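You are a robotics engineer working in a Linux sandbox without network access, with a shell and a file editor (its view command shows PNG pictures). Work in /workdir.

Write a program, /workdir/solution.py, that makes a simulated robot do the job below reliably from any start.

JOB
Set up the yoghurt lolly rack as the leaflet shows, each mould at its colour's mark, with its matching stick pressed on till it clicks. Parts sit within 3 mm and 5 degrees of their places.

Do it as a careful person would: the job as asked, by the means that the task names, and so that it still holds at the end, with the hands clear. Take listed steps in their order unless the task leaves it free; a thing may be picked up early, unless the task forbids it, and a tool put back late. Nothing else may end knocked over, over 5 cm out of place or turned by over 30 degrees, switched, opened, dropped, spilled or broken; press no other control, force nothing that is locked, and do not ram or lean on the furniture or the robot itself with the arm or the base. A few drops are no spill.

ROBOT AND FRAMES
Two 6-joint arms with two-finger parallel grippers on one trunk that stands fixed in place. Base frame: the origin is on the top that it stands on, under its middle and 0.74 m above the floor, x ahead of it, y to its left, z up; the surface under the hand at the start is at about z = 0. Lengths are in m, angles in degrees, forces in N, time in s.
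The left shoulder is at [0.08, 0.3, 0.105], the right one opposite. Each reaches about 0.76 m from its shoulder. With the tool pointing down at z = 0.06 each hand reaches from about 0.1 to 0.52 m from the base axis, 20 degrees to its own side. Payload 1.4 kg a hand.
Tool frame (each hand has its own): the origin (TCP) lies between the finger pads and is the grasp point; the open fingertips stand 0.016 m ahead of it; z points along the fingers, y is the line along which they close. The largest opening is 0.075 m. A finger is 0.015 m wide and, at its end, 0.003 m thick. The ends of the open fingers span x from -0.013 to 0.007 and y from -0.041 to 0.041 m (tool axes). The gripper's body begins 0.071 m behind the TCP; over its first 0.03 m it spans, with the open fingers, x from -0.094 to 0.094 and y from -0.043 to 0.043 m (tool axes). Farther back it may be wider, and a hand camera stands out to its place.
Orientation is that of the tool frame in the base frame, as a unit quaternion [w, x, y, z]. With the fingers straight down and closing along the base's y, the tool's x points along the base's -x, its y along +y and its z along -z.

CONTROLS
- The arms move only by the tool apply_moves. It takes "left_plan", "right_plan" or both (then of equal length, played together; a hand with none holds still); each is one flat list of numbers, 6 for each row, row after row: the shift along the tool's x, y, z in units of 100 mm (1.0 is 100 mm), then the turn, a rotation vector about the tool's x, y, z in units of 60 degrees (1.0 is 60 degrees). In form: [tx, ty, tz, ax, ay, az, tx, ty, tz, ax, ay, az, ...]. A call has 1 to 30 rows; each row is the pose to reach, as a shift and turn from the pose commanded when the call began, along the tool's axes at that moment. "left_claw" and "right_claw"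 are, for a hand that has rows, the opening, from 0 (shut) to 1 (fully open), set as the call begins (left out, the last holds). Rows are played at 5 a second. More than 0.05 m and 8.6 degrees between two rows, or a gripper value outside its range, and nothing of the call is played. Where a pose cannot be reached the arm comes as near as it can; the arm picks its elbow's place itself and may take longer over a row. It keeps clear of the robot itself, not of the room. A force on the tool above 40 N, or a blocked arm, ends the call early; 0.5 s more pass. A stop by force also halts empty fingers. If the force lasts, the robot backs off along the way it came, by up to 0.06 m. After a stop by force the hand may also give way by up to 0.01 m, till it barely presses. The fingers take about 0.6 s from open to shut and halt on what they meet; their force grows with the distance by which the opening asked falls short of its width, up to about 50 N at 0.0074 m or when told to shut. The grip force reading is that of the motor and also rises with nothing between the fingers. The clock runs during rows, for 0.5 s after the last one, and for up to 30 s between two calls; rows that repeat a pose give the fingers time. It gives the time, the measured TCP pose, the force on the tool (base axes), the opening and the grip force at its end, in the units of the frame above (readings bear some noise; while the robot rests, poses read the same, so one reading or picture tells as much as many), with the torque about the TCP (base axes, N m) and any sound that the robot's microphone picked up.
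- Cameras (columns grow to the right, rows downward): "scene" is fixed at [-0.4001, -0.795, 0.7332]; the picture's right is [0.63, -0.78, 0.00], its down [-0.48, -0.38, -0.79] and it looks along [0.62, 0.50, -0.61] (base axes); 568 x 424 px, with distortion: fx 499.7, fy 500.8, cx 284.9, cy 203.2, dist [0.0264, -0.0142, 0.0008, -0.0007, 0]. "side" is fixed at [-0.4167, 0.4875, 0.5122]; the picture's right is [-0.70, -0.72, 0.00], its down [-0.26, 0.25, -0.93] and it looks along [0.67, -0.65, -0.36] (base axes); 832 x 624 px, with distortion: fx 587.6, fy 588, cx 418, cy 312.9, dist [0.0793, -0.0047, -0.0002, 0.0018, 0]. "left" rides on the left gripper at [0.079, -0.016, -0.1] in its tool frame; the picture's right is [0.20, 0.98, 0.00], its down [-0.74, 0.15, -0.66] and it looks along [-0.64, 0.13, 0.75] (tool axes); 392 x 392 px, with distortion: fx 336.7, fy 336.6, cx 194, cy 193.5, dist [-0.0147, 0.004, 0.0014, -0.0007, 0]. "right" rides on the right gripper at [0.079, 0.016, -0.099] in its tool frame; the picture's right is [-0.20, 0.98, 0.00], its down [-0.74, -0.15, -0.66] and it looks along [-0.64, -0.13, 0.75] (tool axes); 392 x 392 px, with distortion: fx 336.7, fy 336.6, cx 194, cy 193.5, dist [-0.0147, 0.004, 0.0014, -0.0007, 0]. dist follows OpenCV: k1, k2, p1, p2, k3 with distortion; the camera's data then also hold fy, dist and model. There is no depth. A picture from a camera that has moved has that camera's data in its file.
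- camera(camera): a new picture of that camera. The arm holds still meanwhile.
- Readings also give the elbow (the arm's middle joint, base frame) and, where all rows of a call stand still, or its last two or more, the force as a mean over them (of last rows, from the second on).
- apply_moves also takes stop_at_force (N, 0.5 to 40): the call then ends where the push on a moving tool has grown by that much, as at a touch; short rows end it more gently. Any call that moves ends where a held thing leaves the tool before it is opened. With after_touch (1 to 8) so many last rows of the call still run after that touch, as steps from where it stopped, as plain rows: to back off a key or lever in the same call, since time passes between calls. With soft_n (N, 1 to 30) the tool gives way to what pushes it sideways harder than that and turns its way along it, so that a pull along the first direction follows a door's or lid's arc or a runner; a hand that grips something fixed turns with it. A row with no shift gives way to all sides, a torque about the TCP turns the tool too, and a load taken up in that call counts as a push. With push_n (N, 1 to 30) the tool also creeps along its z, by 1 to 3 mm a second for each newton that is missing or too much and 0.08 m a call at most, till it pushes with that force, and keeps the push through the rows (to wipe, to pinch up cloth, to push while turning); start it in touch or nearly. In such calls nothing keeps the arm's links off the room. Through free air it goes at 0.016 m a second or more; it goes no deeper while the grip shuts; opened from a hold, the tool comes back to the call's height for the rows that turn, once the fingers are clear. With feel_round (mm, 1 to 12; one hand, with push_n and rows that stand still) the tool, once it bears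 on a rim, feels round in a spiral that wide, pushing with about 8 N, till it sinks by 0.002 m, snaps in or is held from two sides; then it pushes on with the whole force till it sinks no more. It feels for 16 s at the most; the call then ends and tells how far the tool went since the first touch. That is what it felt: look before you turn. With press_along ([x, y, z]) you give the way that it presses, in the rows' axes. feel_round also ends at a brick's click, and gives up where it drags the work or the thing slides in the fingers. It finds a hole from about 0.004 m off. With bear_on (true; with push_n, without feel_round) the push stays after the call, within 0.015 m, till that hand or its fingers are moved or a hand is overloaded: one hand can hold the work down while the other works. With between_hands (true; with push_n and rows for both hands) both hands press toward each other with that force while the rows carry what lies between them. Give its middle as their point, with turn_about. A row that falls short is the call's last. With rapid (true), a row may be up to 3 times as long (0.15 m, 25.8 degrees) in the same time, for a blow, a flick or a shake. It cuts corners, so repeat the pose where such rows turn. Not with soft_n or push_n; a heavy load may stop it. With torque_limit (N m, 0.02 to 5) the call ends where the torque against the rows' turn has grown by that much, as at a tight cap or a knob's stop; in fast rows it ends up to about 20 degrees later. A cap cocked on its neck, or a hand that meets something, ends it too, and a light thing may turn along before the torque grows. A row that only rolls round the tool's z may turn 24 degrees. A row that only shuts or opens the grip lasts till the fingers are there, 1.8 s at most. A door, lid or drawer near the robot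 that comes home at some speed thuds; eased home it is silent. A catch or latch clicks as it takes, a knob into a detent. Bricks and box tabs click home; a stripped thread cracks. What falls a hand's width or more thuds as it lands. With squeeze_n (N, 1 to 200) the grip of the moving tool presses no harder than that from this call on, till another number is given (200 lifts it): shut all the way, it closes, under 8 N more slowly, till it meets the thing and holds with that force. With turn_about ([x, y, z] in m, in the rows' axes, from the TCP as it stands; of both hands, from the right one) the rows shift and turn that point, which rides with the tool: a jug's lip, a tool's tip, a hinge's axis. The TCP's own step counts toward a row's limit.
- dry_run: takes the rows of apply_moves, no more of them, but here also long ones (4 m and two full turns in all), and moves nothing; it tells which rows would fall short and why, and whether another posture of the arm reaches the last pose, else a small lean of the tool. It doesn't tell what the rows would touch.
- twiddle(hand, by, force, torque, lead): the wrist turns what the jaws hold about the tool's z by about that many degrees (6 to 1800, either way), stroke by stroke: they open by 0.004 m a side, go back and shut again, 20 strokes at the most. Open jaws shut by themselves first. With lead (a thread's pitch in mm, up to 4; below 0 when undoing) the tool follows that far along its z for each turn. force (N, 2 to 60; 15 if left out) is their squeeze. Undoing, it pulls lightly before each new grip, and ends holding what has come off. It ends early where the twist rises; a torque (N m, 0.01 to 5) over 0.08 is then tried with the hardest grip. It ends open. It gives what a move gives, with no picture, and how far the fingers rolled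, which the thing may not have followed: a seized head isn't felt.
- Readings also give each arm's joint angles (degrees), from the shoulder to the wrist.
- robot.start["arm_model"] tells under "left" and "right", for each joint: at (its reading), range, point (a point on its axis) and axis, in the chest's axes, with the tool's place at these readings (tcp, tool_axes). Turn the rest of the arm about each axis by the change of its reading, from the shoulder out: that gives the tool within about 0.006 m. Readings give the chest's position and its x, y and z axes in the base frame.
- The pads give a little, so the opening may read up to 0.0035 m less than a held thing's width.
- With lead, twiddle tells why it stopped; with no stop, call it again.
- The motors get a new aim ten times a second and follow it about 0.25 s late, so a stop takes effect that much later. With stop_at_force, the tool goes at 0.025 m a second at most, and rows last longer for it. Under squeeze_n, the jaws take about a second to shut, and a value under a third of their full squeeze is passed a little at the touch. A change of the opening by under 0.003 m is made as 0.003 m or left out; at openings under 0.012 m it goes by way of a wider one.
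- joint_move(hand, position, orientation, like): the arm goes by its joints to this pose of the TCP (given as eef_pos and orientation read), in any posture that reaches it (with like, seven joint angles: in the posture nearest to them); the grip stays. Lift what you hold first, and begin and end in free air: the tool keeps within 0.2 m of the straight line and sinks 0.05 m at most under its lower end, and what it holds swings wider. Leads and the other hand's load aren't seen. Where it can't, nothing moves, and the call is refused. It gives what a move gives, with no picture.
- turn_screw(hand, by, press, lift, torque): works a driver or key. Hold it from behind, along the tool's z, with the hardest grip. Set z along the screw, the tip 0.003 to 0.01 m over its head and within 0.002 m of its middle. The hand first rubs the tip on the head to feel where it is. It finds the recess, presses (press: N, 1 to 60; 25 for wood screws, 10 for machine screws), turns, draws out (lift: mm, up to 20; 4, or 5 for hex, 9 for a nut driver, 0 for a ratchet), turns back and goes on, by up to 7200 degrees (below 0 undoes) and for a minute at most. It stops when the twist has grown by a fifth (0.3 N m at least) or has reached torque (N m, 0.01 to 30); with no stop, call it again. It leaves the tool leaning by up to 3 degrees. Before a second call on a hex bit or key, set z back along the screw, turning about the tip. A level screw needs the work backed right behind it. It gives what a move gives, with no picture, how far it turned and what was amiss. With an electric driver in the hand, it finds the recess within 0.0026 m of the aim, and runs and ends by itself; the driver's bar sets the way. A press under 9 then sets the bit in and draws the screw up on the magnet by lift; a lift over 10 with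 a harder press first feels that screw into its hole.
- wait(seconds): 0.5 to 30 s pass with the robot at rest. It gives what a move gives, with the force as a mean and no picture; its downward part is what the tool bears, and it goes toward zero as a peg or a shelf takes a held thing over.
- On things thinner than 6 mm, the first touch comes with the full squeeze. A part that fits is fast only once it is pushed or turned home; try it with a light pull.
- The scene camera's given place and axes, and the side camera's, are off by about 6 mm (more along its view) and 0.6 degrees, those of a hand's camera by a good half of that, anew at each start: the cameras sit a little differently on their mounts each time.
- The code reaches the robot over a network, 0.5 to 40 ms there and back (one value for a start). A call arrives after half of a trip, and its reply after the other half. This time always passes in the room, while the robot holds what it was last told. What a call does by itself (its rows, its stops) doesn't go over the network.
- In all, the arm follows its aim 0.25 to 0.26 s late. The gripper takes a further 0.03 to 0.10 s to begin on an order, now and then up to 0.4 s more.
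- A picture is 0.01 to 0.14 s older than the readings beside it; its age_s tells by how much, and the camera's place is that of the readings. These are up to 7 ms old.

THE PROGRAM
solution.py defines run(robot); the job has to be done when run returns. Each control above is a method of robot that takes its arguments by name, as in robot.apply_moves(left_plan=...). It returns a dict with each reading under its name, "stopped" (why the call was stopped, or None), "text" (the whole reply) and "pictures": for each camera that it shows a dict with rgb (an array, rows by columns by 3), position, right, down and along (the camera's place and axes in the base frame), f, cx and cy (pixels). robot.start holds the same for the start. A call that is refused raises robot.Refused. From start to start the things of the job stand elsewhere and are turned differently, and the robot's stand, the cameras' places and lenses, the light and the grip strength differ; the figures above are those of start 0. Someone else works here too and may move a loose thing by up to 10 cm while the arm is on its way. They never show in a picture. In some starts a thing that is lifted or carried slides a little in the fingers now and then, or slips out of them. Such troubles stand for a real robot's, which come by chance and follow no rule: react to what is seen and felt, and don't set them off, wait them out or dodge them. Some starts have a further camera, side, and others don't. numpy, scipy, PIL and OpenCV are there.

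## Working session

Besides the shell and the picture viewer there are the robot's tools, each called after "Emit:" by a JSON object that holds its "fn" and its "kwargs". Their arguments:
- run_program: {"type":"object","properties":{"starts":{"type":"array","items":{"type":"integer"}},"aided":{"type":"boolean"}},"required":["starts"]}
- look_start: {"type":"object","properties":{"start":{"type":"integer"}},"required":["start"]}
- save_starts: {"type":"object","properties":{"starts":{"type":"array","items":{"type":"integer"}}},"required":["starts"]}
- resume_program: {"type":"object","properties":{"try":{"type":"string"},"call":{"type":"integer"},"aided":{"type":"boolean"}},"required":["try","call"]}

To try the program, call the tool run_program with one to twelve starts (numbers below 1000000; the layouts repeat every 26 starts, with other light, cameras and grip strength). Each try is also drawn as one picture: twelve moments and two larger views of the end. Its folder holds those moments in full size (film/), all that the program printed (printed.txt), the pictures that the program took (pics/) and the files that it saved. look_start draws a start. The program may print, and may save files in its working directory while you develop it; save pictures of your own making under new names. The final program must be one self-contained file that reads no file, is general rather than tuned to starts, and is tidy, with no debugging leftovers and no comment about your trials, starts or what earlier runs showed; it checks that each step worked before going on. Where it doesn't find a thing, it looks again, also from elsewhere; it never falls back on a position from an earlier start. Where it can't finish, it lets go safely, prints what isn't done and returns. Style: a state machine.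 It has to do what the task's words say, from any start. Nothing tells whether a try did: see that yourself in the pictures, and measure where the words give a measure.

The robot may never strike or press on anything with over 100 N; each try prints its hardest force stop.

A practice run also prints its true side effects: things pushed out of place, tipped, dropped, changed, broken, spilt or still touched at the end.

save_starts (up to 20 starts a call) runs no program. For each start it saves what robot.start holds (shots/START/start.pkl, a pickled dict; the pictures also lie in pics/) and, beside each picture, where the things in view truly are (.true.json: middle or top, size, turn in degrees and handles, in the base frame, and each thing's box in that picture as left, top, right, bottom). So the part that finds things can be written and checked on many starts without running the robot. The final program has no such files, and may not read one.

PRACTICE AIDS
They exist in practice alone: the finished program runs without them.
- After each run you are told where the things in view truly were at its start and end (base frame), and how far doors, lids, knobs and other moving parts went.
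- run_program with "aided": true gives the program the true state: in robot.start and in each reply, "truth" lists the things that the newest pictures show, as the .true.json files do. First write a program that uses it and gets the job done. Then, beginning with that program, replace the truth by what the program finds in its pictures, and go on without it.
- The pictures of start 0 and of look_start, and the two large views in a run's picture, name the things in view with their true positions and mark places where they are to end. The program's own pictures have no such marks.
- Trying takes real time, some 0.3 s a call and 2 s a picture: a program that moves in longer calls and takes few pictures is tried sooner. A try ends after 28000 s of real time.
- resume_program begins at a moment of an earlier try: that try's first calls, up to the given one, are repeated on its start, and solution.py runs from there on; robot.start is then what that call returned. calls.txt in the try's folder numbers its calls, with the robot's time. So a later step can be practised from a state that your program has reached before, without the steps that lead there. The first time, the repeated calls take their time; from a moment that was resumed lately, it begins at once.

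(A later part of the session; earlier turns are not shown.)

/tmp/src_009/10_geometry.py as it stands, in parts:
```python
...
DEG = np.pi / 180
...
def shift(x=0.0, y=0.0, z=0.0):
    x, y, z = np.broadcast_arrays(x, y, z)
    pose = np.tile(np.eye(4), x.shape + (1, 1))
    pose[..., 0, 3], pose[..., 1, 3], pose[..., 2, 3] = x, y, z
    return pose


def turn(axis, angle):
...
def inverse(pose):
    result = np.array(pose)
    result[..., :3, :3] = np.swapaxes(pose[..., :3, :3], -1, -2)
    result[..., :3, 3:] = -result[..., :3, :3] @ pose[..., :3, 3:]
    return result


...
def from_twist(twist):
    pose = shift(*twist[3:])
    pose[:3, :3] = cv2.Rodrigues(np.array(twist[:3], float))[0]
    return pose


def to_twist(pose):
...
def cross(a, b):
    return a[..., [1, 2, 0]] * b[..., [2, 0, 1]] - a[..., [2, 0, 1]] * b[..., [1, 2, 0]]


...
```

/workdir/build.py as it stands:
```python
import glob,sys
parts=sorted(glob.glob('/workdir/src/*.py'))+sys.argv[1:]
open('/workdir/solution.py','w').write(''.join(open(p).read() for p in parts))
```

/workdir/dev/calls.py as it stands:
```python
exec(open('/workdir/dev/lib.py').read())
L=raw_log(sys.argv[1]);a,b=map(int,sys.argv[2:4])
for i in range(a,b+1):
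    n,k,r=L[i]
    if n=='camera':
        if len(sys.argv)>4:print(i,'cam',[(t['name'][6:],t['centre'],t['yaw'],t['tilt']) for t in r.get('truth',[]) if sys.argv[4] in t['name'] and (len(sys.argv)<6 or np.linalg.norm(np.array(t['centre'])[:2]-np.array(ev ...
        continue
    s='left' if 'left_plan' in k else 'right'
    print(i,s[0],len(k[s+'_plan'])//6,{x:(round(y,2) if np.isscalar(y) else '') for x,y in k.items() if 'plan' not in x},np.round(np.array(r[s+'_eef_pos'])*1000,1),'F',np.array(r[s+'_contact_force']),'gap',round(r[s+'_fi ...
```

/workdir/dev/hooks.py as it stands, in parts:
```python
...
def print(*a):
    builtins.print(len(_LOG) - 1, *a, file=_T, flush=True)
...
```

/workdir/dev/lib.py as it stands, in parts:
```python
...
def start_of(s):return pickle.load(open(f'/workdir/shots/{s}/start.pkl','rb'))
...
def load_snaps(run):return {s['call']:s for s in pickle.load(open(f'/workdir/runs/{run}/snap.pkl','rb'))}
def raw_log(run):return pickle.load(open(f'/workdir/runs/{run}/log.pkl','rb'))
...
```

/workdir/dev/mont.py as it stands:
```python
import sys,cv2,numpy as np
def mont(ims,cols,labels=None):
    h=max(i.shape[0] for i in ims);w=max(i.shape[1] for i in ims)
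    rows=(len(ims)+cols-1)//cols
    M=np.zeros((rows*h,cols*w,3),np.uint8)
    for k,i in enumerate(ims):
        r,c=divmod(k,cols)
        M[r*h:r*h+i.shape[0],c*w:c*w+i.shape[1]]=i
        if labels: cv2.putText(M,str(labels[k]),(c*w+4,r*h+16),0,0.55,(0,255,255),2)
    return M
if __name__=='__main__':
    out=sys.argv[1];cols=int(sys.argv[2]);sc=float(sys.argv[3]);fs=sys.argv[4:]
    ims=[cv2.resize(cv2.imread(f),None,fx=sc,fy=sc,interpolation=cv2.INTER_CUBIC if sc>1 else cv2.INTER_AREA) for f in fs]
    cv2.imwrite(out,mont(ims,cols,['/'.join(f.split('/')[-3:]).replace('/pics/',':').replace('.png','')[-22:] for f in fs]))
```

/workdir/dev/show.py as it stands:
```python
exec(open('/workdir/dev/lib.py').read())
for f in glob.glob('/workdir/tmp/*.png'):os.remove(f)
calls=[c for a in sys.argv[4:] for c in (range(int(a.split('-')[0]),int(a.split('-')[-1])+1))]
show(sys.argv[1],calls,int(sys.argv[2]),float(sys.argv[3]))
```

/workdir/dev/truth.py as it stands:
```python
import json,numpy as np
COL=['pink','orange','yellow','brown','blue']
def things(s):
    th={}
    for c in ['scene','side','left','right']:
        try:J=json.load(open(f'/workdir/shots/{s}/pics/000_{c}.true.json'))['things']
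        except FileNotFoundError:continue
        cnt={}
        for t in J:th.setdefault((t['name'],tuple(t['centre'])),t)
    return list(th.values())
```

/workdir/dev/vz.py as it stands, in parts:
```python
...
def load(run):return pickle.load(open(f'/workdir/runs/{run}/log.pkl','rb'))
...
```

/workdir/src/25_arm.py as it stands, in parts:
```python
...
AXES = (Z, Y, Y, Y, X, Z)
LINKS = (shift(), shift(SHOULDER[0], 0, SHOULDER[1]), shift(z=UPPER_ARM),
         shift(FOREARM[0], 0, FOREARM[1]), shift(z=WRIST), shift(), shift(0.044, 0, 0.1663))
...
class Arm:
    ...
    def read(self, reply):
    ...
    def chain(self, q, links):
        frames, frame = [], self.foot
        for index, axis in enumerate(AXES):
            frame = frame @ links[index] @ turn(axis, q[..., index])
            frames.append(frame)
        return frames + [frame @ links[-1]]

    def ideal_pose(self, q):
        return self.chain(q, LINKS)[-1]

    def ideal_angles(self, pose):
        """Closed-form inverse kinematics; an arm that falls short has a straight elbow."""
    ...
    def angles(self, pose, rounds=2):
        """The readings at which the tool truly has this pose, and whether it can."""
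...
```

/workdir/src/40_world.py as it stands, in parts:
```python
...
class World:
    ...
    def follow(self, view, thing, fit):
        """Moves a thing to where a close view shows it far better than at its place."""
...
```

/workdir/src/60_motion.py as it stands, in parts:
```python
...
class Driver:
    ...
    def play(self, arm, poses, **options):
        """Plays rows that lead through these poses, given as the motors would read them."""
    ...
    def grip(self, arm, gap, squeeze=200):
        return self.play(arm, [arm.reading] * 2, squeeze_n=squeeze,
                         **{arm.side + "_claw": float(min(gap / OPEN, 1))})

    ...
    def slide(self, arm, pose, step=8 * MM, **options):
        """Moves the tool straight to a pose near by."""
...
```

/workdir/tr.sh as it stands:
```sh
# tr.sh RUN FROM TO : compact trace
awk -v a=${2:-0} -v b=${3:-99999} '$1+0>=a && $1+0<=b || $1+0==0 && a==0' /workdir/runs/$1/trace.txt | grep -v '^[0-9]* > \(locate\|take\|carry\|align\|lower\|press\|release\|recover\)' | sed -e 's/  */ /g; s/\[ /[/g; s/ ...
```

View /workdir/tmp/a.png

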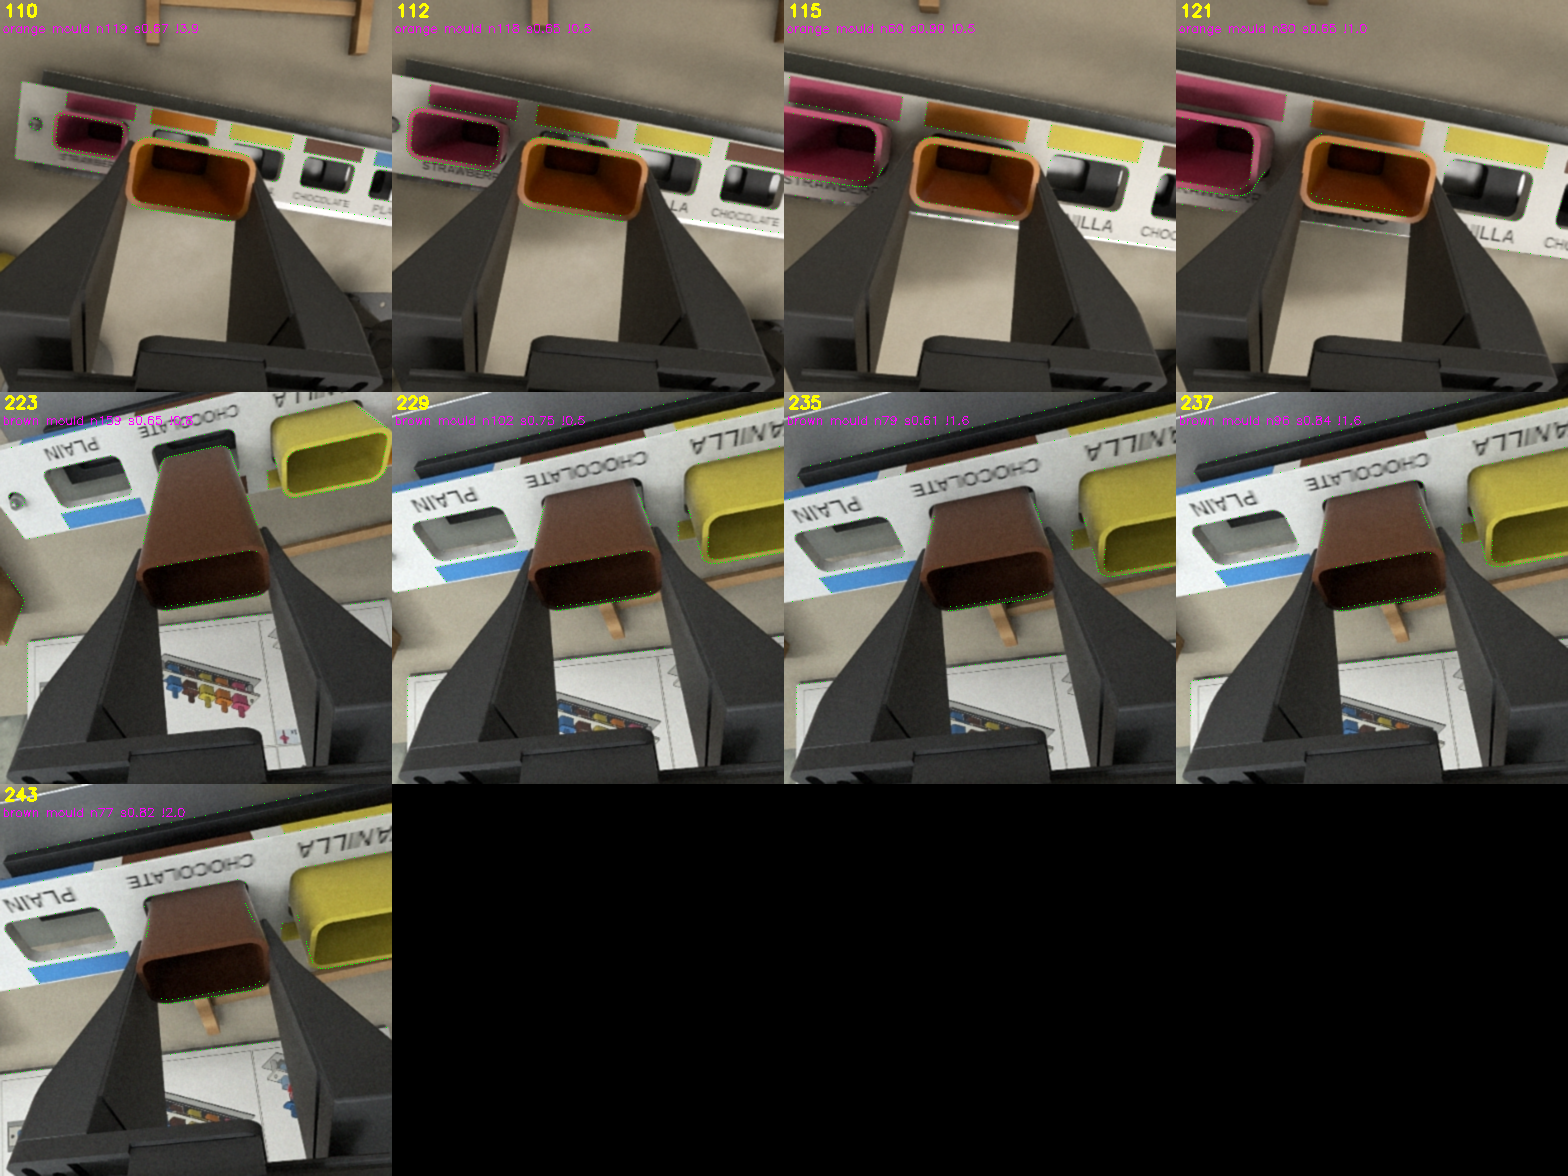

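```bash
cd /workdir && cat > dev/held.py <<'E'
"changes of the grip between pictures"
exec(open('/workdir/dev/lib.py').read())
for run in sys.argv[1:]:
    S=load_snaps(run);prev=None;L=raw_log(run);n=0
    for c in sorted(S):
        s=S[c];h=[(k,t) for k,t in s['things'].items() if t['held']]
        if not h:prev=None;continue
        k,t=h[0];f=[f for f in s['fits'] if f['name']==k];n+=1
        if prev and prev[0]==k:
            d=to_twist(t['grip']@inverse(prev[1]))*U
            if np.abs(d).max()>1.2 or not f or not f[0]['good']:print(run[-3:],c,k,d.round(1),'was %.2f'%prev[2],'now',f and 'n%d %.2f %s'%(f[0]['count'],f[0]['share'],f[0]['good']),'z%.0f'%(t['pose'][2,3]*1000))
        prev=k,t['grip'],f[0]['share'] if f else 0
    print(run,n,[(i,r['heard']) for i,(_,_,r) in enumerate(L) if r.get('heard') and r['heard']!='snap'],[i for i,(_,_,r) in enumerate(L) if 'left the tool' in str(r.get('stopped'))])
E
python dev/held.py 010_start1 010_start2 010_start4 010_start5 | cut -c1-130 | head -70
```

```text
rt1 121 orange mould [-1.8  8.5 -1.6 -0.4  0.1  2.7] was 0.90 now n80 0.65 True z5
rt1 511 orange stick [-0.  -3.6 -0.2 -0.8 -0.  -1.4] was 0.97 now n61 0.90 True z111
rt1 599 pink stick [-1.5 -9.9 -0.8 -4.7 -0.9  1.5] was 0.82 now n24 1.00 True z88
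010_start1 58 [] [198]
rt2 125 pink mould [-1.3  1.2  1.4  1.8  0.3 -2. ] was 0.94 now n48 0.92 True z8
rt2 153 orange mould [ 0.3  0.8  0.4 -1.4 -0.4  1.2] was 0.87 now n65 0.98 True z5
rt2 176 yellow mould [ 0.  0.  0. -0.  0.  0.] was 0.70 now n75 0.36 False z31
rt2 180 yellow mould [ 0.  0.  0. -0.  0.  0.] was 0.36 now n43 0.44 False z23
rt2 186 yellow mould [ 0.  0.  0. -0.  0.  0.] was 0.44 now n66 0.30 False z9
rt2 357 orange stick [ 0.4  4.5  0.1 -0.9  0.2  1.9] was 0.68 now n101 0.69 True z109
rt2 366 orange stick [ -8.1  -1.6 -10.8 -14.6  -1.8  -0.9] was 0.69 now n45 0.53 True z104
rt2 368 orange stick [ 0.  0.  0. -0.  0. -0.] was 0.53 now n49 0.47 False z105
rt2 377 orange stick [ 0.7  0.7 -0.3  6.7  0.4 -8.4] was 0.47 now n52 0.56 True z98
rt2 379 orange stick [ 0.  0.  0. -0.  0. -0.] was 0.56 now n85 0.38 False z103
rt2 388 orange stick [ 0.  0.  0. -0.  0. -0.] was 0.38 now n39 0.21 False z97
rt2 390 orange stick [ 0.  0.  0. -0.  0. -0.] was 0.21 now n59 0.34 False z99
rt2 399 orange stick [ 0.  0.  0. -0.  0. -0.] was 0.34 now n27 0.30 False z96
rt2 401 orange stick [ 0.  0.  0. -0.  0. -0.] was 0.30 now n35 0.31 False z98
rt2 410 orange stick [ 0.  0.  0. -0.  0. -0.] was 0.31 now [] z94
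rt2 475 orange stick [ 0.  0.  0. -0.  0.  0.] was 0.95 now [] z250
rt2 477 orange stick [ 0.  0.  0. -0.  0.  0.] was 0.00 now [] z250
rt2 479 orange stick [ 0.  0.  0. -0.  0.  0.] was 0.00 now [] z250
rt2 481 orange stick [ 0.  0.  0. -0.  0.  0.] was 0.00 now [] z250
rt2 483 orange stick [ 0.  0.  0. -0.  0.  0.] was 0.00 now [] z250
rt2 485 orange stick [ 0.  0.  0. -0.  0.  0.] was 0.00 now [] z250
rt2 487 orange stick [ 0.  0.  0. -0.  0.  0.] was 0.00 now [] z250
rt2 489 orange stick [ 0.  0.  0. -0.  0.  0.] was 0.00 now [] z250
rt2 491 orange stick [ 0.  0.  0. -0.  0.  0.] was 0.00 now [] z250
rt2 493 orange stick [ 0.  0.  0. -0.  0.  0.] was 0.00 now [] z250
rt2 495 orange stick [ 0.  0.  0. -0.  0.  0.] was 0.00 now [] z250
rt2 497 orange stick [ 0.  0.  0. -0.  0.  0.] was 0.00 now [] z250
rt2 502 orange stick [ 0.  0.  0. -0.  0.  0.] was 0.90 now [] z343
rt2 504 orange stick [ 0.  0.  0. -0.  0.  0.] was 0.00 now [] z343
rt2 506 orange stick [ 0.  0.  0. -0.  0.  0.] was 0.00 now [] z343
rt2 508 orange stick [ 0.  0.  0. -0.  0.  0.] was 0.00 now [] z343
rt2 510 orange stick [ 0.  0.  0. -0.  0.  0.] was 0.00 now [] z343
rt2 512 orange stick [ 0.  0.  0. -0.  0.  0.] was 0.00 now [] z343
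rt2 514 orange stick [ 0.  0.  0. -0.  0.  0.] was 0.00 now [] z343
rt2 517 orange stick [ 0.  0.  0. -0.  0.  0.] was 0.00 now [] z497
rt2 519 orange stick [ 0.  0.  0. -0.  0.  0.] was 0.00 now [] z497
rt2 521 orange stick [ 0.  0.  0. -0.  0.  0.] was 0.00 now [] z497
rt2 523 orange stick [ 0.  0.  0. -0.  0.  0.] was 0.00 now [] z497
rt2 525 orange stick [ 0.  0.  0. -0.  0.  0.] was 0.00 now [] z497
rt2 531 orange stick [ 0.  0.  0. -0.  0.  0.] was 0.98 now [] z495
rt2 533 orange stick [ 0.  0.  0. -0.  0.  0.] was 0.00 now [] z495
rt2 535 orange stick [ 0.  0.  0. -0.  0.  0.] was 0.00 now [] z495
rt2 537 orange stick [ 0.  0.  0. -0.  0.  0.] was 0.00 now [] z495
rt2 539 orange stick [ 0.  0.  0. -0.  0.  0.] was 0.00 now [] z495
rt2 541 orange stick [ 0.  0.  0. -0.  0.  0.] was 0.00 now [] z495
rt2 543 orange stick [ 0.  0.  0. -0.  0.  0.] was 0.00 now [] z495
rt2 545 orange stick [ 0.  0.  0. -0.  0.  0.] was 0.00 now [] z495
rt2 547 orange stick [ 0.  0.  0. -0.  0.  0.] was 0.00 now [] z495
rt2 549 orange stick [ 0.  0.  0. -0.  0.  0.] was 0.00 now [] z495
rt2 551 orange stick [ 0.  0.  0. -0.  0.  0.] was 0.00 now [] z495
rt2 553 orange stick [ 0.  0.  0. -0.  0.  0.] was 0.00 now [] z495
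rt2 558 orange stick [ 0.  0.  0. -0.  0. -0.] was 0.99 now [] z548
rt2 560 orange stick [ 0.  0.  0. -0.  0. -0.] was 0.00 now [] z548
rt2 562 orange stick [ 0.  0.  0. -0.  0. -0.] was 0.00 now [] z548
rt2 564 orange stick [ 0.  0.  0. -0.  0. -0.] was 0.00 now [] z548
rt2 566 orange stick [ 0.  0.  0. -0.  0. -0.] was 0.00 now [] z548
rt2 568 orange stick [ 0.  0.  0. -0.  0. -0.] was 0.00 now [] z548
rt2 570 orange stick [ 0.  0.  0. -0.  0. -0.] was 0.00 now [] z548
rt2 572 orange stick [ 0.  0.  0. -0.  0. -0.] was 0.00 now [] z548
rt2 574 orange stick [ 0.  0.  0. -0.  0. -0.] was 0.00 now [] z548
rt2 576 orange stick [ 0.  0.  0. -0.  0. -0.] was 0.00 now [] z548
rt2 579 orange stick [ 0.  0.  0. -0.  0. -0.] was 0.00 now [] z548
rt2 581 orange stick [ 0.  0.  0. -0.  0. -0.] was 0.00 now [] z548
rt2 586 orange stick [ 0.  0.  0. -0.  0. -0.] was 0.98 now [] z589
rt2 588 orange stick [ 0.  0.  0. -0.  0. -0.] was 0.00 now [] z589
rt2 590 orange stick [ 0.  0.  0. -0.  0. -0.] was 0.00 now [] z589
```

```bash
cd /workdir && sh tr.sh 010_start2 30 480 | grep -v "first look\| > reach" | uniq -f1 | cut -c1-120
```

```text
61 survey: no way for the right arm
70 plate taken [-0.1 -0.1 0 -0.1 0.4 -0.9] gap 57.7 0.058 [0.14 0 -0.99] True
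87 plate down [0.2 0.1 -0.2 1 -0.4 0.4]
92 plate rests [0.9 0 0.1 0.8 -0.2 0.] True False
101 pinkM taken [-0.1 0.3 0.2 -0.3 -0.2 0.4] gap 26.2 0.027 [0.21 0 -0.98] True
118 pinkM down [0.1 -0.6 0.3 0.9 0.6 4.8]
118 > ease pinkM r
125 pinkM down [3.6 0.6 -1 -2.1 3.4 2.3]
130 pinkM rests [0.2 0 0 0.2 0.3 0.1] True False
140 orangeM taken [-0.1 0.4 0.1 -0.2 0.2 -1.2] gap 46.9 0.048 [0 -0.31 -0.95] True
153 orangeM down [0.6 0.2 -0.6 -0.6 -1.5 -0.5]
158 orangeM rests [-0.3 0 0.1 0 -1.6 -1.] True False
169 yellowM taken [-0.2 -0.2 -0.2 0.9 -0.1 0.8] gap 25.3 0.026000000000000002 [0.21 0 -0.98] True
186 yellowM down [0.1 -2.3 0 7.4 0 2.8]
191 found orangeS [0.058 -0.481 0.016] up -0.00
193 yellowM rests [0 0 0 0 0 0.] False True
237 locate: the yellowM is not to be found
247 brownM taken [0.3 -0.1 -0.1 -0.1 0.3 -2.] gap 46.7 0.048 [0 -0.1 -0.99] True
261 brownM down [-0.2 -0.1 0.3 0.9 -0.6 -0.1]
266 brownM rests [-0.2 -0.5 0.3 0.8 -1 -0.6] True False
274 blueM taken [0 -0.1 -0.1 -0.2 0.4 1.] gap 26.0 0.027 [-0.31 0 -0.95] True
292 blueM down [0 -0.1 0.3 -0.2 0.2 0.3]
297 blueM rests [1.2 0.7 -1.1 -1 0.4 0.2] True False
306 followed brownM [2.1 -0.1 -0.3 -13 3.4 -9.7] 0.6 0.86
327 followed orangeS [0 -0.6 1.7 -3.3 2.9 -8.] 1.0 0.99
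332 take: the hand met something on its way to the brownS
344 orangeS taken [-0.2 -0.1 0 -0.5 0.7 0.8] gap 20.7 0.021 [0 -0.87 -0.5] True
363 press 14 [4 2.5 -9.8] [-2.5 1.2 9.9] False
364 press 22 [10.2 3.2 -16.3] [-4.6 -0.8 14.9] False
365 press 30 [14.9 2.1 -20.5] [-10.9 -2.5 26.9] False
366 orangeS down [-13.7 0.1 7.6 5.5 -34.1 13.]
366 > ease orangeS r
374 press 14 [2.2 -1.3 -2.7] [-7.9 0.8 14.5] False
375 press 22 [6.3 -2.8 -4.4] [-8.6 0.4 21.9] False
376 press 30 [9.6 -5.5 -8.9] [-8.5 -1.5 27.9] False
377 followed orangeM [7.5 -2.4 -10.2 -9.2 -2.9 -5.1] 0.42 0.78
377 orangeS down [-17 1.2 4.7 10.4 12.2 12.]
377 > ease orangeS r
385 press 14 [1.2 -1 -3.2] [-7 1.3 15.] False
386 press 22 [7.6 -3.3 -5.8] [-7.7 0.7 19.4] False
387 press 30 [14.6 -7.5 -10.5] [-7.3 -1.7 25.8] False
388 orangeS down [-9.4 -2.7 -4.2 3.8 -24.8 9.2]
388 > ease orangeS r
396 press 14 [2.1 -1.7 -4.4] [-5.2 1.5 15.] False
397 press 22 [7.4 -3.6 -6.4] [-5.7 -0.9 19.5] False
398 press 30 [13.6 -6.8 -11.3] [-6.9 -1.8 25.9] False
399 orangeS down [-11.8 -1.9 -4 0.7 -22.7 8.]
399 > ease orangeS r
401 followed orangeM [1.8 1.9 6.2 -7.3 -1.8 3.3] 0.64 0.75
407 press 14 [1.8 -0.2 -2.6] [-7.7 -0.7 13.4] False
408 press 22 [10.8 -2.3 -5.5] [-6.4 -2.7 16.8] False
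409 press 30 [19.6 -5.4 -10.6] [-5.6 -6.5 24.5] False
410 orangeS down [-11.9 -1.2 -4.5 -7.8 -27.6 4.3]
410 > ease orangeS r
417 orangeS rests [0 0 0 0 0 0.] False True
420 found yellowM [0.378 -0.276 0.018] up 0.06 moved 102
423 found orangeS [0.272 -0.22 0.07] up 0.95 moved 43
439 found orangeS [0.283 -0.218 0.074] up 1.00 moved 13
442 followed brownM [-1.5 0.9 -0.3 5.6 -2.9 6.1] 0.98 0.98
460 followed orangeS [-1.7 -3 -2.2 9.1 3.6 14.1] 0.04 0.78
470 orangeS taken [0.2 -0.1 0 0.5 0.1 0.8] gap 20.5 0.021 [0 -0.5 -0.87] True
```

```bash
cd /workdir && python dev/calls.py 010_start1 222 230| cut -c1-150;python dev/calls.py 010_start1 236 241| cut -c1-150;  python dev/show.py 010_start1 5 0.8 219-267
```

```text
222 r 1 {} [ 180.  -250.4  413.9] F [0.7 0.4 0.3] gap 35.3  
224 r 30 {} [ 164.5 -330.8  318.5] F [0.3 0.  1.1] gap 35.3  
225 r 30 {} [ 166.1 -329.   319.2] F [0.  0.  0.5] gap 35.3  
226 r 30 {} [ 165.3 -329.3  317.6] F [ 0.8 -0.4  0.2] gap 35.3  
227 r 30 {} [ 163.6 -327.7  314.2] F [0.5 0.1 0.3] gap 35.3  
228 r 30 {'stop_at_force': 10.0} [ 162.4 -328.   311.2] F [-0.7 -0.2 -0.3] gap 35.3  
229 r 2 {'squeeze_n': 200, 'right_claw': 0.47} [ 162.4 -327.9  311.2] F [-0.2 -1.2  0. ] gap 35.3  
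230 r 3 {} [ 162.6 -328.2  311.5] F [ 0.8 -0.5  0.5] gap 35.3  
236 r 30 {} [ 152.4 -331.8  299.9] F [-1.1 -0.7  0.3] gap 35.3  
237 r 30 {} [ 152.2 -332.   298.7] F [-0.8 -1.  -0.3] gap 35.3  
238 r 30 {} [ 152.6 -331.7  296.6] F [-0.1 -0.3  0.1] gap 35.3  
239 r 30 {} [ 153.2 -330.9  295.3] F [-0.1  0.2 -1.3] gap 35.3  
240 r 30 {'stop_at_force': 10.0} [ 152.9 -331.3  293.1] F [ 0.1 -0.8 -0.2] gap 35.3  
241 r 2 {'squeeze_n': 200, 'right_claw': 0.47} [ 152.9 -331.3  293.1] F [ 0.  -0.8  0.6] gap 35.3  
```

View /workdir/tmp/a.png

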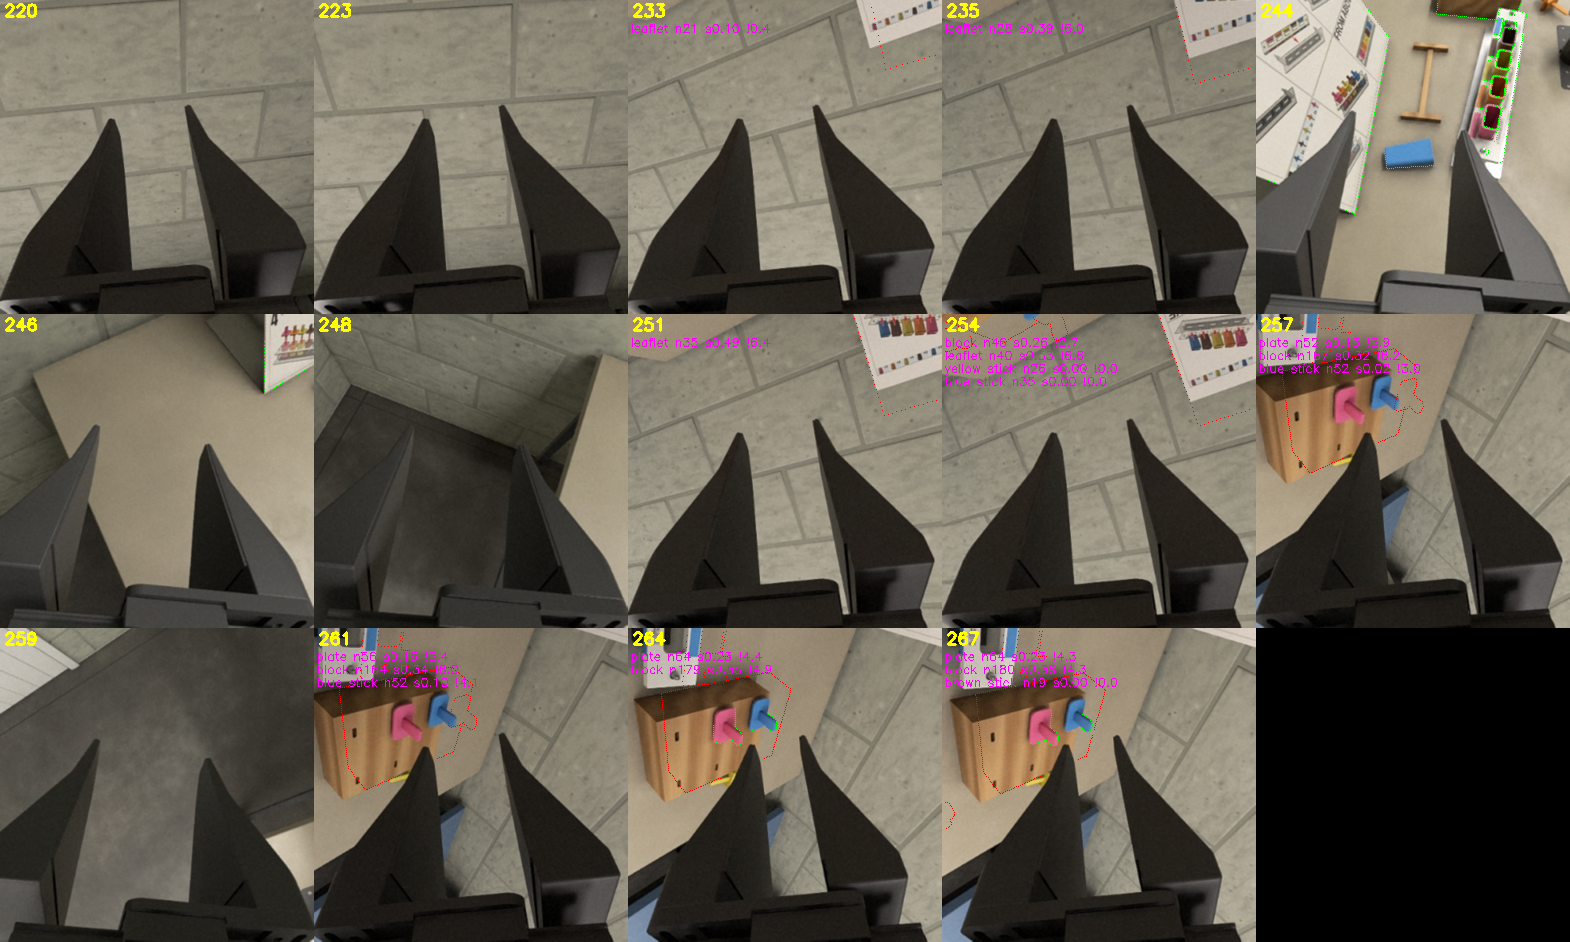

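```bash
cd /workdir && cat > dev/jq.py <<'E'
exec(open('/workdir/dev/lib.py').read())
L=raw_log(sys.argv[1]);w=World(L[0][2])
for i in range(int(sys.argv[2]),int(sys.argv[3])+1):
    n,k,r=L[i]
    if n!='apply_moves':continue
    a=w.arms['right_plan' in k];a.read(r)
    print(i,a.side[0],len(k[a.side+'_plan'])//6,np.round(r[a.side+'_joint angles']),(a.q/DEG).round(),[(x[-30:]+':'+str(y))[:130] for x,y in r.items() if 'reach' in x or 'leant' in x])
E
python dev/jq.py 010_start1 203 226; python dev/jq.py 010_start1 268 275 | cut -c1-100; sh tr.sh 010_start1 190 217 | head -3 >/dev/null
```

```text
203 r 2 [ 28.  29.   0.  37.  78.  82. -10.] [ 28.  28.  38.  77.  -8. -10.] []
204 r 6 [ 25.   9.   0.  53.  73.  80. -12.] [ 25.   9.  53.  73. -10. -12.] []
205 r 2 [ 25.   9.   0.  53.  73.  80. -12.] [ 25.   9.  53.  73. -10. -12.] []
206 r 5 [ 23.   9.   0.  35.  83.  78. -13.] [ 23.   9.  35.  83. -12. -13.] []
207 r 2 [ 23.   9.   0.  35.  83.  78. -13.] [ 23.   9.  35.  83. -12. -13.] []
208 r 6 [ 17.  -6.   0.  44.  83.  72. -16.] [ 17.  -6.  44.  83. -18. -16.] []
209 r 2 [ 17.  -6.   0.  44.  83.  72. -16.] [ 17.  -6.  44.  83. -18. -16.] []
210 r 6 [  5. -21.   0.  58.  67.  60. -16.] [  5. -21.  57.  68. -30. -15.] []
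211 r 2 [  5. -21.   0.  58.  67.  60. -16.] [  5. -21.  57.  68. -30. -15.] []
212 r 5 [-23. -20.   0.  44.  72.  32. -15.] [-23. -19.  44.  72. -58. -15.] []
213 r 2 [-24. -20.   0.  46.  70.  30. -15.] [-24. -21.  47.  70. -60. -15.] []
214 r 10 [-29. -32.   0.  58.   6.  22.  22.] [ 151.  -18.   61.  284.   68. -159.] []
215 r 2 [-29. -32.   0.  58.   6.  22.  21.] [ 152.  -17.   61.  284.   67. -159.] []
216 r 8 [-29. -32.   0.  58.  13.  21. -12.] [151. -17.  61. 277.  69. 168.] []
217 r 2 [-30. -32.   0.  58.  12.  21. -10.] [150. -17.  61. 278.  69. 169.] []
218 r 30 [-53. -48.   0.  75.  88.  31. -28.] [126. -19.  80. 184.  59. 152.] ['proached as far as the arm can:row 18 (row 18: joint 4 at its end (1 is at the shoulder); short by 0.005 m and 4.0 degrees)']
219 r 16 [-53. -48.   0.  74.  88.  32. -29.] [127. -19.  79. 185.  58. 151.] ['proached as far as the arm can:row 1 (row 1: joint 4 at its end (1 is at the shoulder); short by 0.013 m and 7.0 degrees)']
221 r 30 [-54. -49.   0.  75.  88.  34. -29.] [126. -19.  80. 184.  56. 151.] ['proached as far as the arm can:row 2 (row 2: joint 4 at its end (1 is at the shoulder); short by 0.014 m and 7.0 degrees)']
222 r 1 [-54. -49.   0.  75.  88.  34. -29.] [126. -19.  80. 184.  56. 151.] []
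224 r 30 [ 39. -55.   0.  95.  89. 130.  34.] [-141.  -31.   98.  164.  -41. -145.] ['proached as far as the arm can:row 8 (row 8: joint 4 at its end (1 is at the shoulder); short by 0.02 m and 4.0 degrees)']
225 r 30 [ 40. -55.   0.  95.  88. 131.  36.] [-140.  -32.   98.  164.  -41. -144.] ['proached as far as the arm can:row 1 (row 1: joint 4 at its end (1 is at the shoulder); short by 0.012 m and 3.0 degrees)']
226 r 30 [ 38. -55.   0.  96.  88. 130.  34.] [-143.  -32.   99.  165.  -39. -147.] ['proached as far as the arm can:row 1 (row 1: joint 4 at its end (1 is at the shoulder); short by 0.011 m and 3.0 degrees)']
268 r 2 [  1. -58.   0. 108.  87.  94.  64.] [-178.  -40.  110.  154.   -5. -115.] []
269 r 3 [  1. -58.   0. 108.  87.  94.  64.] [-178.  -40.  110.  154.   -5. -115.] []
270 l 16 [-51. -12.   0.  96.  78.  38.  98.] [ 51. -12.  96.  78.  52. -98.] []
272 l 12 [ -2. -38.   0. 118.  77.  26.  82.] [  2. -38. 118.  77.  64. -82.] []
274 l 8 [ -7. -31.   0. 117.  84.  21. 106.] [   7.  -31.  117.   84.   69. -106.] []
```

```bash
cd /workdir && cat > dev/stiff.py <<'E'
exec(open('/workdir/dev/lib.py').read())
D=[];Tq=[]
def jac(a,q):
    fr=a.chain(q,LINKS);p=fr[-1][:3,3];return np.array([np.r_[f[:3,ax],np.cross(f[:3,ax],p-f[:3,3])] for f,ax in zip(fr,AXES)])
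for run in ['009_start4','010_start1','010_start2','010_start5']:
    L=raw_log(run);w=World(L[0][2]);prev={}
    for n,k,r in L[1:]:
        if n!='apply_moves':continue
        a=w.arms['right_plan' in k];a.read(r);s=a.side
        tau=jac(a,a.q)@np.r_[r[s+'_ft_torque'],r[s+'_contact_force']]
        row=np.array(k[s+'_plan'][-6:]);T=from_twist(np.r_[row[3:]*60*DEG,row[:3]/10])
        if s in prev and not r['stopped'] and 'push_n' not in k and np.linalg.norm(row[:3])<.2 and not any('reach' in x for x in r) and abs(a.q[0])<2:
            R0,q0,t0=prev[s];qc=a.ideal_angles(R0@T)
            if np.abs(qc-a.q).max()<.2:D.append(qc-a.q);Tq.append(tau-t0)
        prev[s]=a.reading,a.q,tau
        if 'push_n' in k:del prev[s]
D=np.array(D);Tq=np.array(Tq)
for j in range(6):
    k=np.abs(D[:,j])>np.percentile(np.abs(D[:,j]),85)
    print(j,len(D),'kp',np.percentile(-Tq[k,j]/D[k,j],[25,50,75]).round(1),'corr %.2f'%np.corrcoef(D[k,j],Tq[k,j])[0,1],'dq deg',np.percentile(np.abs(D[:,j])/DEG,[50,85,99]).round(2))
E
python dev/stiff.py; python dev/calls.py 010_start2 351 366 stick '(0.285,-0.178)'| cut -c1-150; python dev/calls.py 010_start2 172 187 mould '(0.286,-0.243)'| cut -c1-150; python dev/show.py 010_start2 4 1 172-191 351-366
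```

```text
0 919 kp [-23.2   1.1  20. ] corr -0.24 dq deg [0.08 0.22 0.72]
1 919 kp [-15.5  14.8  37.3] corr -0.34 dq deg [0.12 0.31 0.7 ]
2 919 kp [-32.5  -4.3  33.9] corr -0.03 dq deg [0.14 0.41 0.99]
3 919 kp [-12.5   6.2  20.1] corr -0.25 dq deg [0.16 0.45 1.57]
4 919 kp [-2.5  7.  14.8] corr -0.75 dq deg [0.11 0.32 1.93]
5 919 kp [-4.   1.3  6.4] corr -0.40 dq deg [0.12 0.33 1.03]
351 r 4 {} [ 281.3 -179.8  181.1] F [-0.8  1.5 -0.1] gap 20.7  
352 cam [('stick', [0.285, -0.179, 0.145], 91.0, 1)]
353 r 2 {} [ 280.1 -180.9  179.4] F [ 0.2  0.  -0.2] gap 20.7  
354 r 2 {} [ 278.9 -179.1  181.2] F [ 0.  -0.7 -0.3] gap 20.7  
355 r 2 {} [ 279.6 -179.1  180.9] F [-1.1  0.3 -0.6] gap 20.7  
356 r 8 {'stop_at_force': 10.0} [ 283.2 -175.   138.2] F [0.  0.5 2.8] gap 20.7  
357 cam [('stick', [0.288, -0.174, 0.102], 92.0, 3)]
358 r 3 {} [ 282.3 -175.7  135.4] F [-0.6  1.5  5.8] gap 20.7  
359 r 2 {} [ 283.1 -175.9  134.4] F [-1.   1.9  5. ] gap 20.7  
360 r 2 {} [ 282.9 -176.9  134.6] F [-0.1  6.1  7. ] gap 20.7  
361 r 2 {} [ 282.2 -177.2  133.1] F [-0.6  3.7  7.6] gap 20.7  
362 r 5 {'stop_at_force': 10.0} [ 288.4 -173.   136. ] F [-1.   0.8  0.1] gap 20.7 stopped in row 5  
363 r 6 {'push_n': 14, 'press_along': ''} [ 292.5 -170.4  126.2] F [-2.5  1.2  9.9] gap 20.7  
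364 r 6 {'push_n': 22, 'press_along': ''} [ 298.9 -169.6  119.7] F [-4.6 -0.8 14.9] gap 20.7  
365 r 6 {'push_n': 30, 'press_along': ''} [ 303.8 -170.6  115.4] F [-10.9  -2.5  26.9] gap 21.2  
366 cam [('stick', [0.3, -0.168, 0.091], 90.0, 9)]
172 cam []
173 r 22 {} [ 283.4 -244.1  140.9] F [-1.5  0.5 -1.4] gap 25.3  
174 cam [('mould', [0.29, -0.241, 0.112], 92.0, 20)]
175 r 6 {} [ 296.9 -230.6  104.6] F [ 1.  -1.3 16.5] gap 23.0  
176 cam [('mould', [0.296, -0.233, 0.102], 89.0, 9)]
177 r 6 {} [ 276.4 -256.3  127.1] F [-0.3  0.   0.4] gap 23.0  
178 r 4 {} [ 286.9 -245.7  137.8] F [-1.1 -0.6 -1. ] gap 23.0  
179 r 7 {'stop_at_force': 10.0} [ 287.9 -239.6   96.1] F [1.2 1.6 4.7] gap 22.8  
180 cam [('mould', [0.286, -0.242, 0.094], 91.0, 21)]
181 r 3 {} [ 288.  -240.    95.6] F [0.7 3.1 5.7] gap 22.8  
182 r 2 {} [ 288.2 -240.2   94.8] F [0.9 6.1 8.6] gap 22.8  
183 r 2 {} [ 287.6 -241.9   94.9] F [0.5 6.6 9.3] gap 22.8  
184 r 2 {} [ 287.5 -242.4   94.4] F [ 1.3  9.6 12.2] gap 23.0  
185 r 6 {'stop_at_force': 10.0} [ 286.1 -241.3   82.1] F [ 1.7 11.2 12.2] gap 22.3  
186 cam [('mould', [0.284, -0.237, 0.088], 91.0, 42)]
187 r 2 {'squeeze_n': 200, 'right_claw': 0.44} [ 284.1 -255.1   74.4] F [0.9 4.3 8.1] gap 33.4  
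```

View /workdir/tmp/a.png

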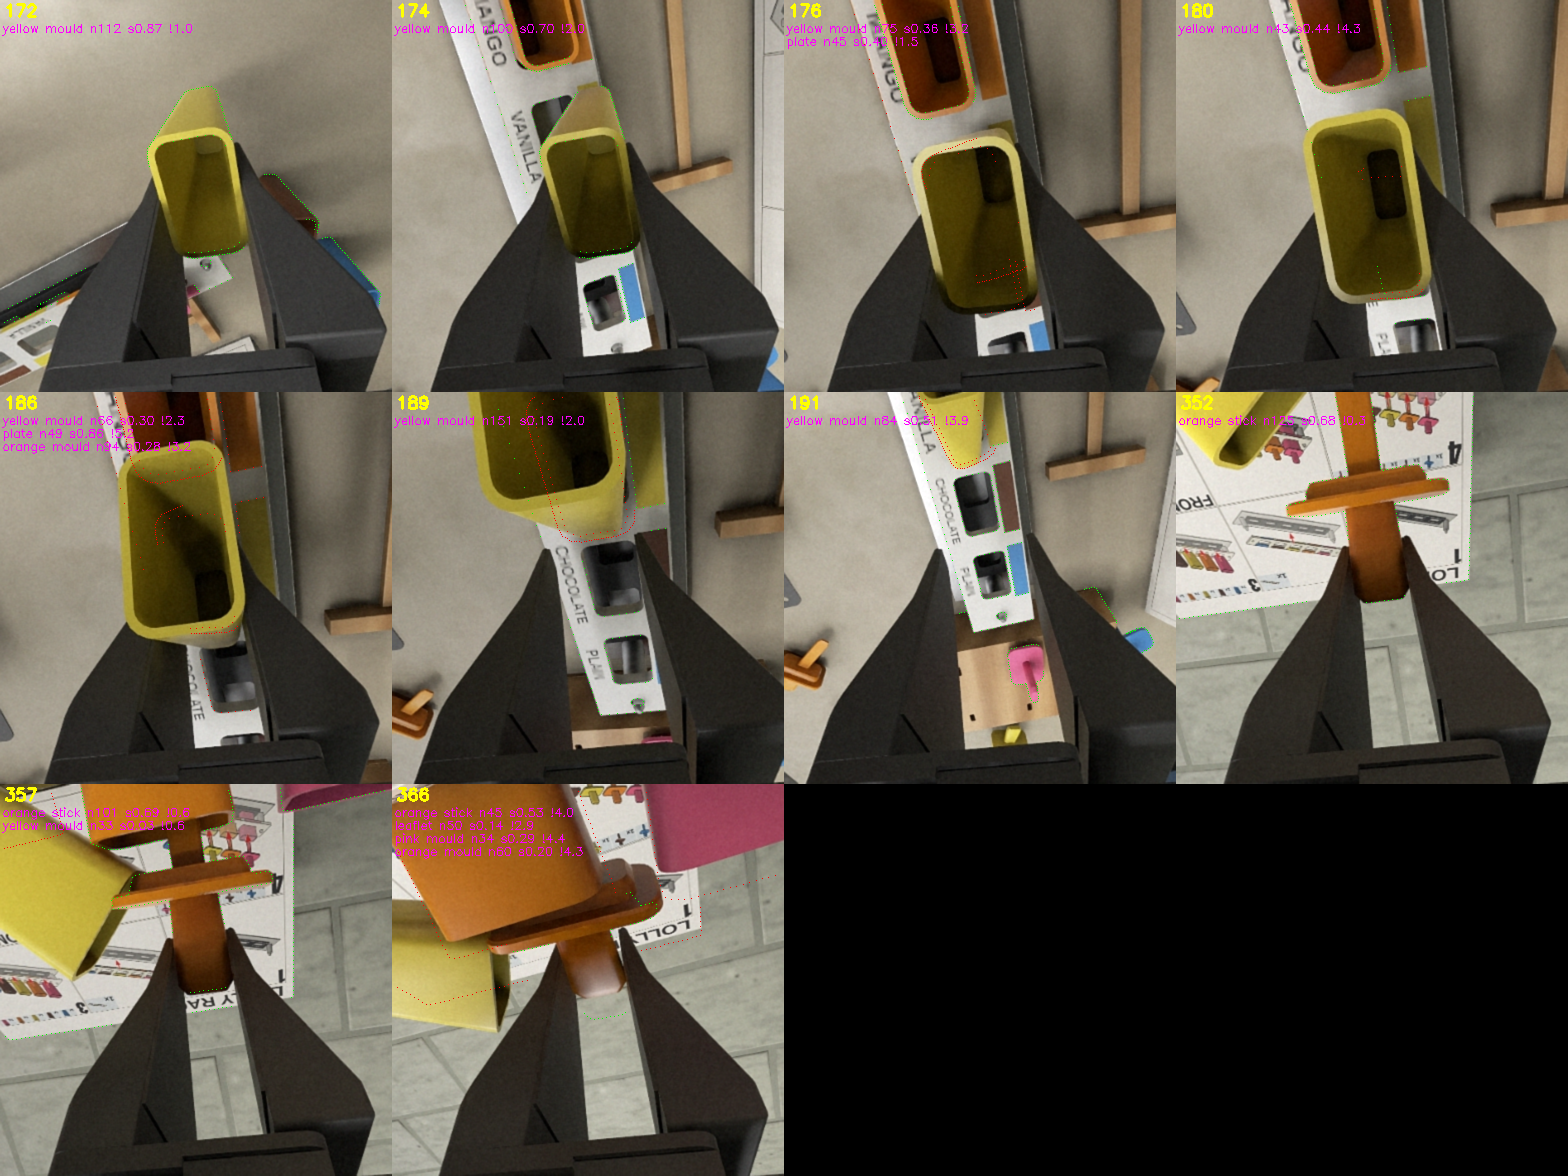

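```bash
cd /workdir && cat > dev/x_stiff.py <<'E'


def run(robot):
    import pickle
    w = World(robot.start); d = Driver(robot, w); a = w.arms[0]; out = []
    d.grip(a, 0)
    for r, lean, side in ((0.30, 0, 0), (0.42, 30, 0), (0.5, 60, 0), (0.33, 10, 35), (0.25, -20, 0)):
        pose = a.foot @ turn(Z, 35 * DEG) @ shift(r, 0, 0.06) @ turn(X, side * DEG) @ turn(Y, np.pi - lean * DEG)
        q, ok = a.angles(pose); up = a.angles(shift(z=0.05) @ pose)[0]
        d.follow(a, [a.q, up, q])
        d.slide(a, shift(z=-0.07) @ a.pose(), stop_at_force=6)
        cmd = a.reading; rows = []
        for k in range(26):
            step = shift(z=-0.003 if k else 0) @ cmd
            rep = d.play(a, [a.reading @ inverse(cmd) @ step] * 3); cmd = step
            rows.append((a.ideal_angles(cmd), a.q, np.r_[rep['left_ft_torque'], rep['left_contact_force']]))
            if a.force[2] > 24 or rep['stopped']: break
        out.append(rows)
        d.slide(a, shift(z=0.06 + 0.003 * k) @ a.pose())
    pickle.dump(out, open('stiff.pkl', 'wb'))
E
python build.py dev/x_stiff.py
```

```text
(no output)
```

Emit:
{"fn": "run_program", "kwargs": {"starts": [2], "aided": true}}

```text
start 2: the program ran to its end; ended at 195 s after 142 calls; force stops 0; side effects: none; picture: runs/011_start2/film.png
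truly, at the start (base frame, m): rack base middle [0.285, -0.243, 0.033], turned -89.0 degrees; slotted plate middle [0.392, -0.219, 0.018], turned -91.0 degrees; lolly mould middle [0.2, 0.099, 0.043], turned -120.0 degrees; lolly mould middle [0.156, 0.17, 0.043], turned -5.0 degrees; lolly mould middle [0.152, -0.023, 0.043], turned 165.0 degrees; lolly mould middle [0.278, 0.006, 0.043], turned -26.0 degrees; lolly mould middle [0.38, 0.034, 0.043], turned 163.0 degrees; lolly stick middle [0.304, -0.487, 0.055], turned -91.0 degrees; lolly stick middle [0.064, -0.469, 0.018], turned -53.0 degrees; lolly stick middle [0.264, -0.732, 0.018], turned 161.0 degrees; lolly stick middle [0.092, -0.59, 0.018], turned -88.0 degrees; lolly stick middle [0.406, -0.492, 0.054], turned 23.0 degrees; plate rest middle [0.392, -0.219, 0.007], turned -91.0 degrees; leaflet middle [0.555, -0.299, 0.133], turned -90.0 degrees; stick block middle [0.304, -0.532, 0.028], turned -91.0 degrees
truly, at the end (base frame, m): rack base middle [0.285, -0.243, 0.033], turned -89.0 degrees; slotted plate middle [0.392, -0.219, 0.018], turned -91.0 degrees; lolly mould middle [0.2, 0.099, 0.043], turned -120.0 degrees; lolly mould middle [0.156, 0.17, 0.043], turned -5.0 degrees; lolly mould middle [0.152, -0.023, 0.043], turned 165.0 degrees; lolly mould middle [0.278, 0.006, 0.043], turned -26.0 degrees; lolly mould middle [0.38, 0.034, 0.043], turned 163.0 degrees; lolly stick middle [0.304, -0.487, 0.055], turned -91.0 degrees; lolly stick middle [0.064, -0.469, 0.018], turned -53.0 degrees; lolly stick middle [0.264, -0.732, 0.018], turned 161.0 degrees; lolly stick middle [0.092, -0.59, 0.018], turned -88.0 degrees; lolly stick middle [0.406, -0.492, 0.054], turned 23.0 degrees;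 plate rest middle [0.392, -0.219, 0.007], turned -91.0 degrees; leaflet middle [0.555, -0.299, 0.133], turned -90.0 degrees; stick block middle [0.304, -0.532, 0.028], turned -91.0 degrees
```

```bash
cd /workdir && cat > dev/stiff2.py <<'E'
exec(open('/workdir/dev/lib.py').read())
O=pickle.load(open('/workdir/runs/011_start2/stiff.pkl','rb'));a=World(start_of(2)).arms[0]
def jac(a,q):
    fr=a.chain(q,LINKS);p=fr[-1][:3,3];return np.array([np.r_[f[:3,ax],np.cross(f[:3,ax],p-f[:3,3])] for f,ax in zip(fr,AXES)])
for rows in O:
    D=np.array([c-q for c,q,_ in rows]);T=np.array([jac(a,q)@f for _,q,f in rows]);P=np.array([a.ideal_pose(q)[:3,3] for _,q,_ in rows])*1000
    print(len(rows),'F',rows[-1][2][3:],'moved',(P[-1]-P[0]).round(1),'dq',(D[-1]/DEG).round(1))
    print('   kp',np.array([-np.polyfit(D[2:,j],T[2:,j],1)[0] for j in range(6)]).round(1),'Fz',np.array([r[2][5] for r in rows])[:12].round(0))
E
python dev/stiff2.py
```

```text
26 F [0.  0.2 1.3] moved [ -0.8  -1.5 -75.3] dq [ 0.1  0.2 -0.4  0.2  0.   0. ]
   kp [-37.5  37.3 -26.6  25.6  49.    4.1] Fz [ 1. -0.  0.  1.  0.  1.  0.  1.  1. -0.  1.  0.]
26 F [-0.3  0.2  1.5] moved [  0.2   0.8 -76.3] dq [-0.1 -0.3  0.2 -0.   0.   0. ]
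   kp [ 33.5  -6.9 -17.1   0.3 -60.9   9.4] Fz [-0. -0.  1.  0. -0.  0.  1.  0.  1.  1.  0.  0.]
26 F [-0.8  0.7 -0.1] moved [ -1.5   0.1 -73.8] dq [-0.1  0.4 -0.3 -0.2  0.1 -0. ]
   kp [ 36.1 -52.7  13.8  20.7 -10.3  -4.2] Fz [ 1.  1.  2.  0.  1.  1.  1. -0.  0. -0.  1.  0.]
22 F [15.9 -0.8 28.3] moved [ -2.6  -3.6 -53.4] dq [ 0.1  1.1  0.9 -3.5 -1.3 -2.4]
   kp [150.  373.3 313.9  16.9  24.7  12.5] Fz [ 1.  1.  1.  0.  0.  1.  0.  1. -1.  0.  1.  0.]
26 F [-0.1 -0.2  1. ] moved [ -0.3  -0.6 -76.8] dq [ 0.1 -0.1 -0.3  0.4 -0.  -0. ]
   kp [-23.3  21.8 -32.8  -2.9   9.6   7.5] Fz [1. 1. 1. 1. 0. 1. 1. 1. 0. 0. 1. 0.]
```

```bash
cd /workdir && sed -i 's/turn(Z, 35 \* DEG)/turn(Z, 0 * DEG)/; s/(0.5, 60, 0)/(0.48, 55, 0)/; s/stop_at_force=6/stop_at_force=9/; s/-0.003 if k/-0.002 if k/; s/0.06 + 0.003 \* k/0.06 + 0.002 * k/' dev/x_stiff.py && python build.py dev/x_stiff.py && sed -i 's/011_start2/012_start2/' dev/stiff2.py
```

```text
(no output)
```

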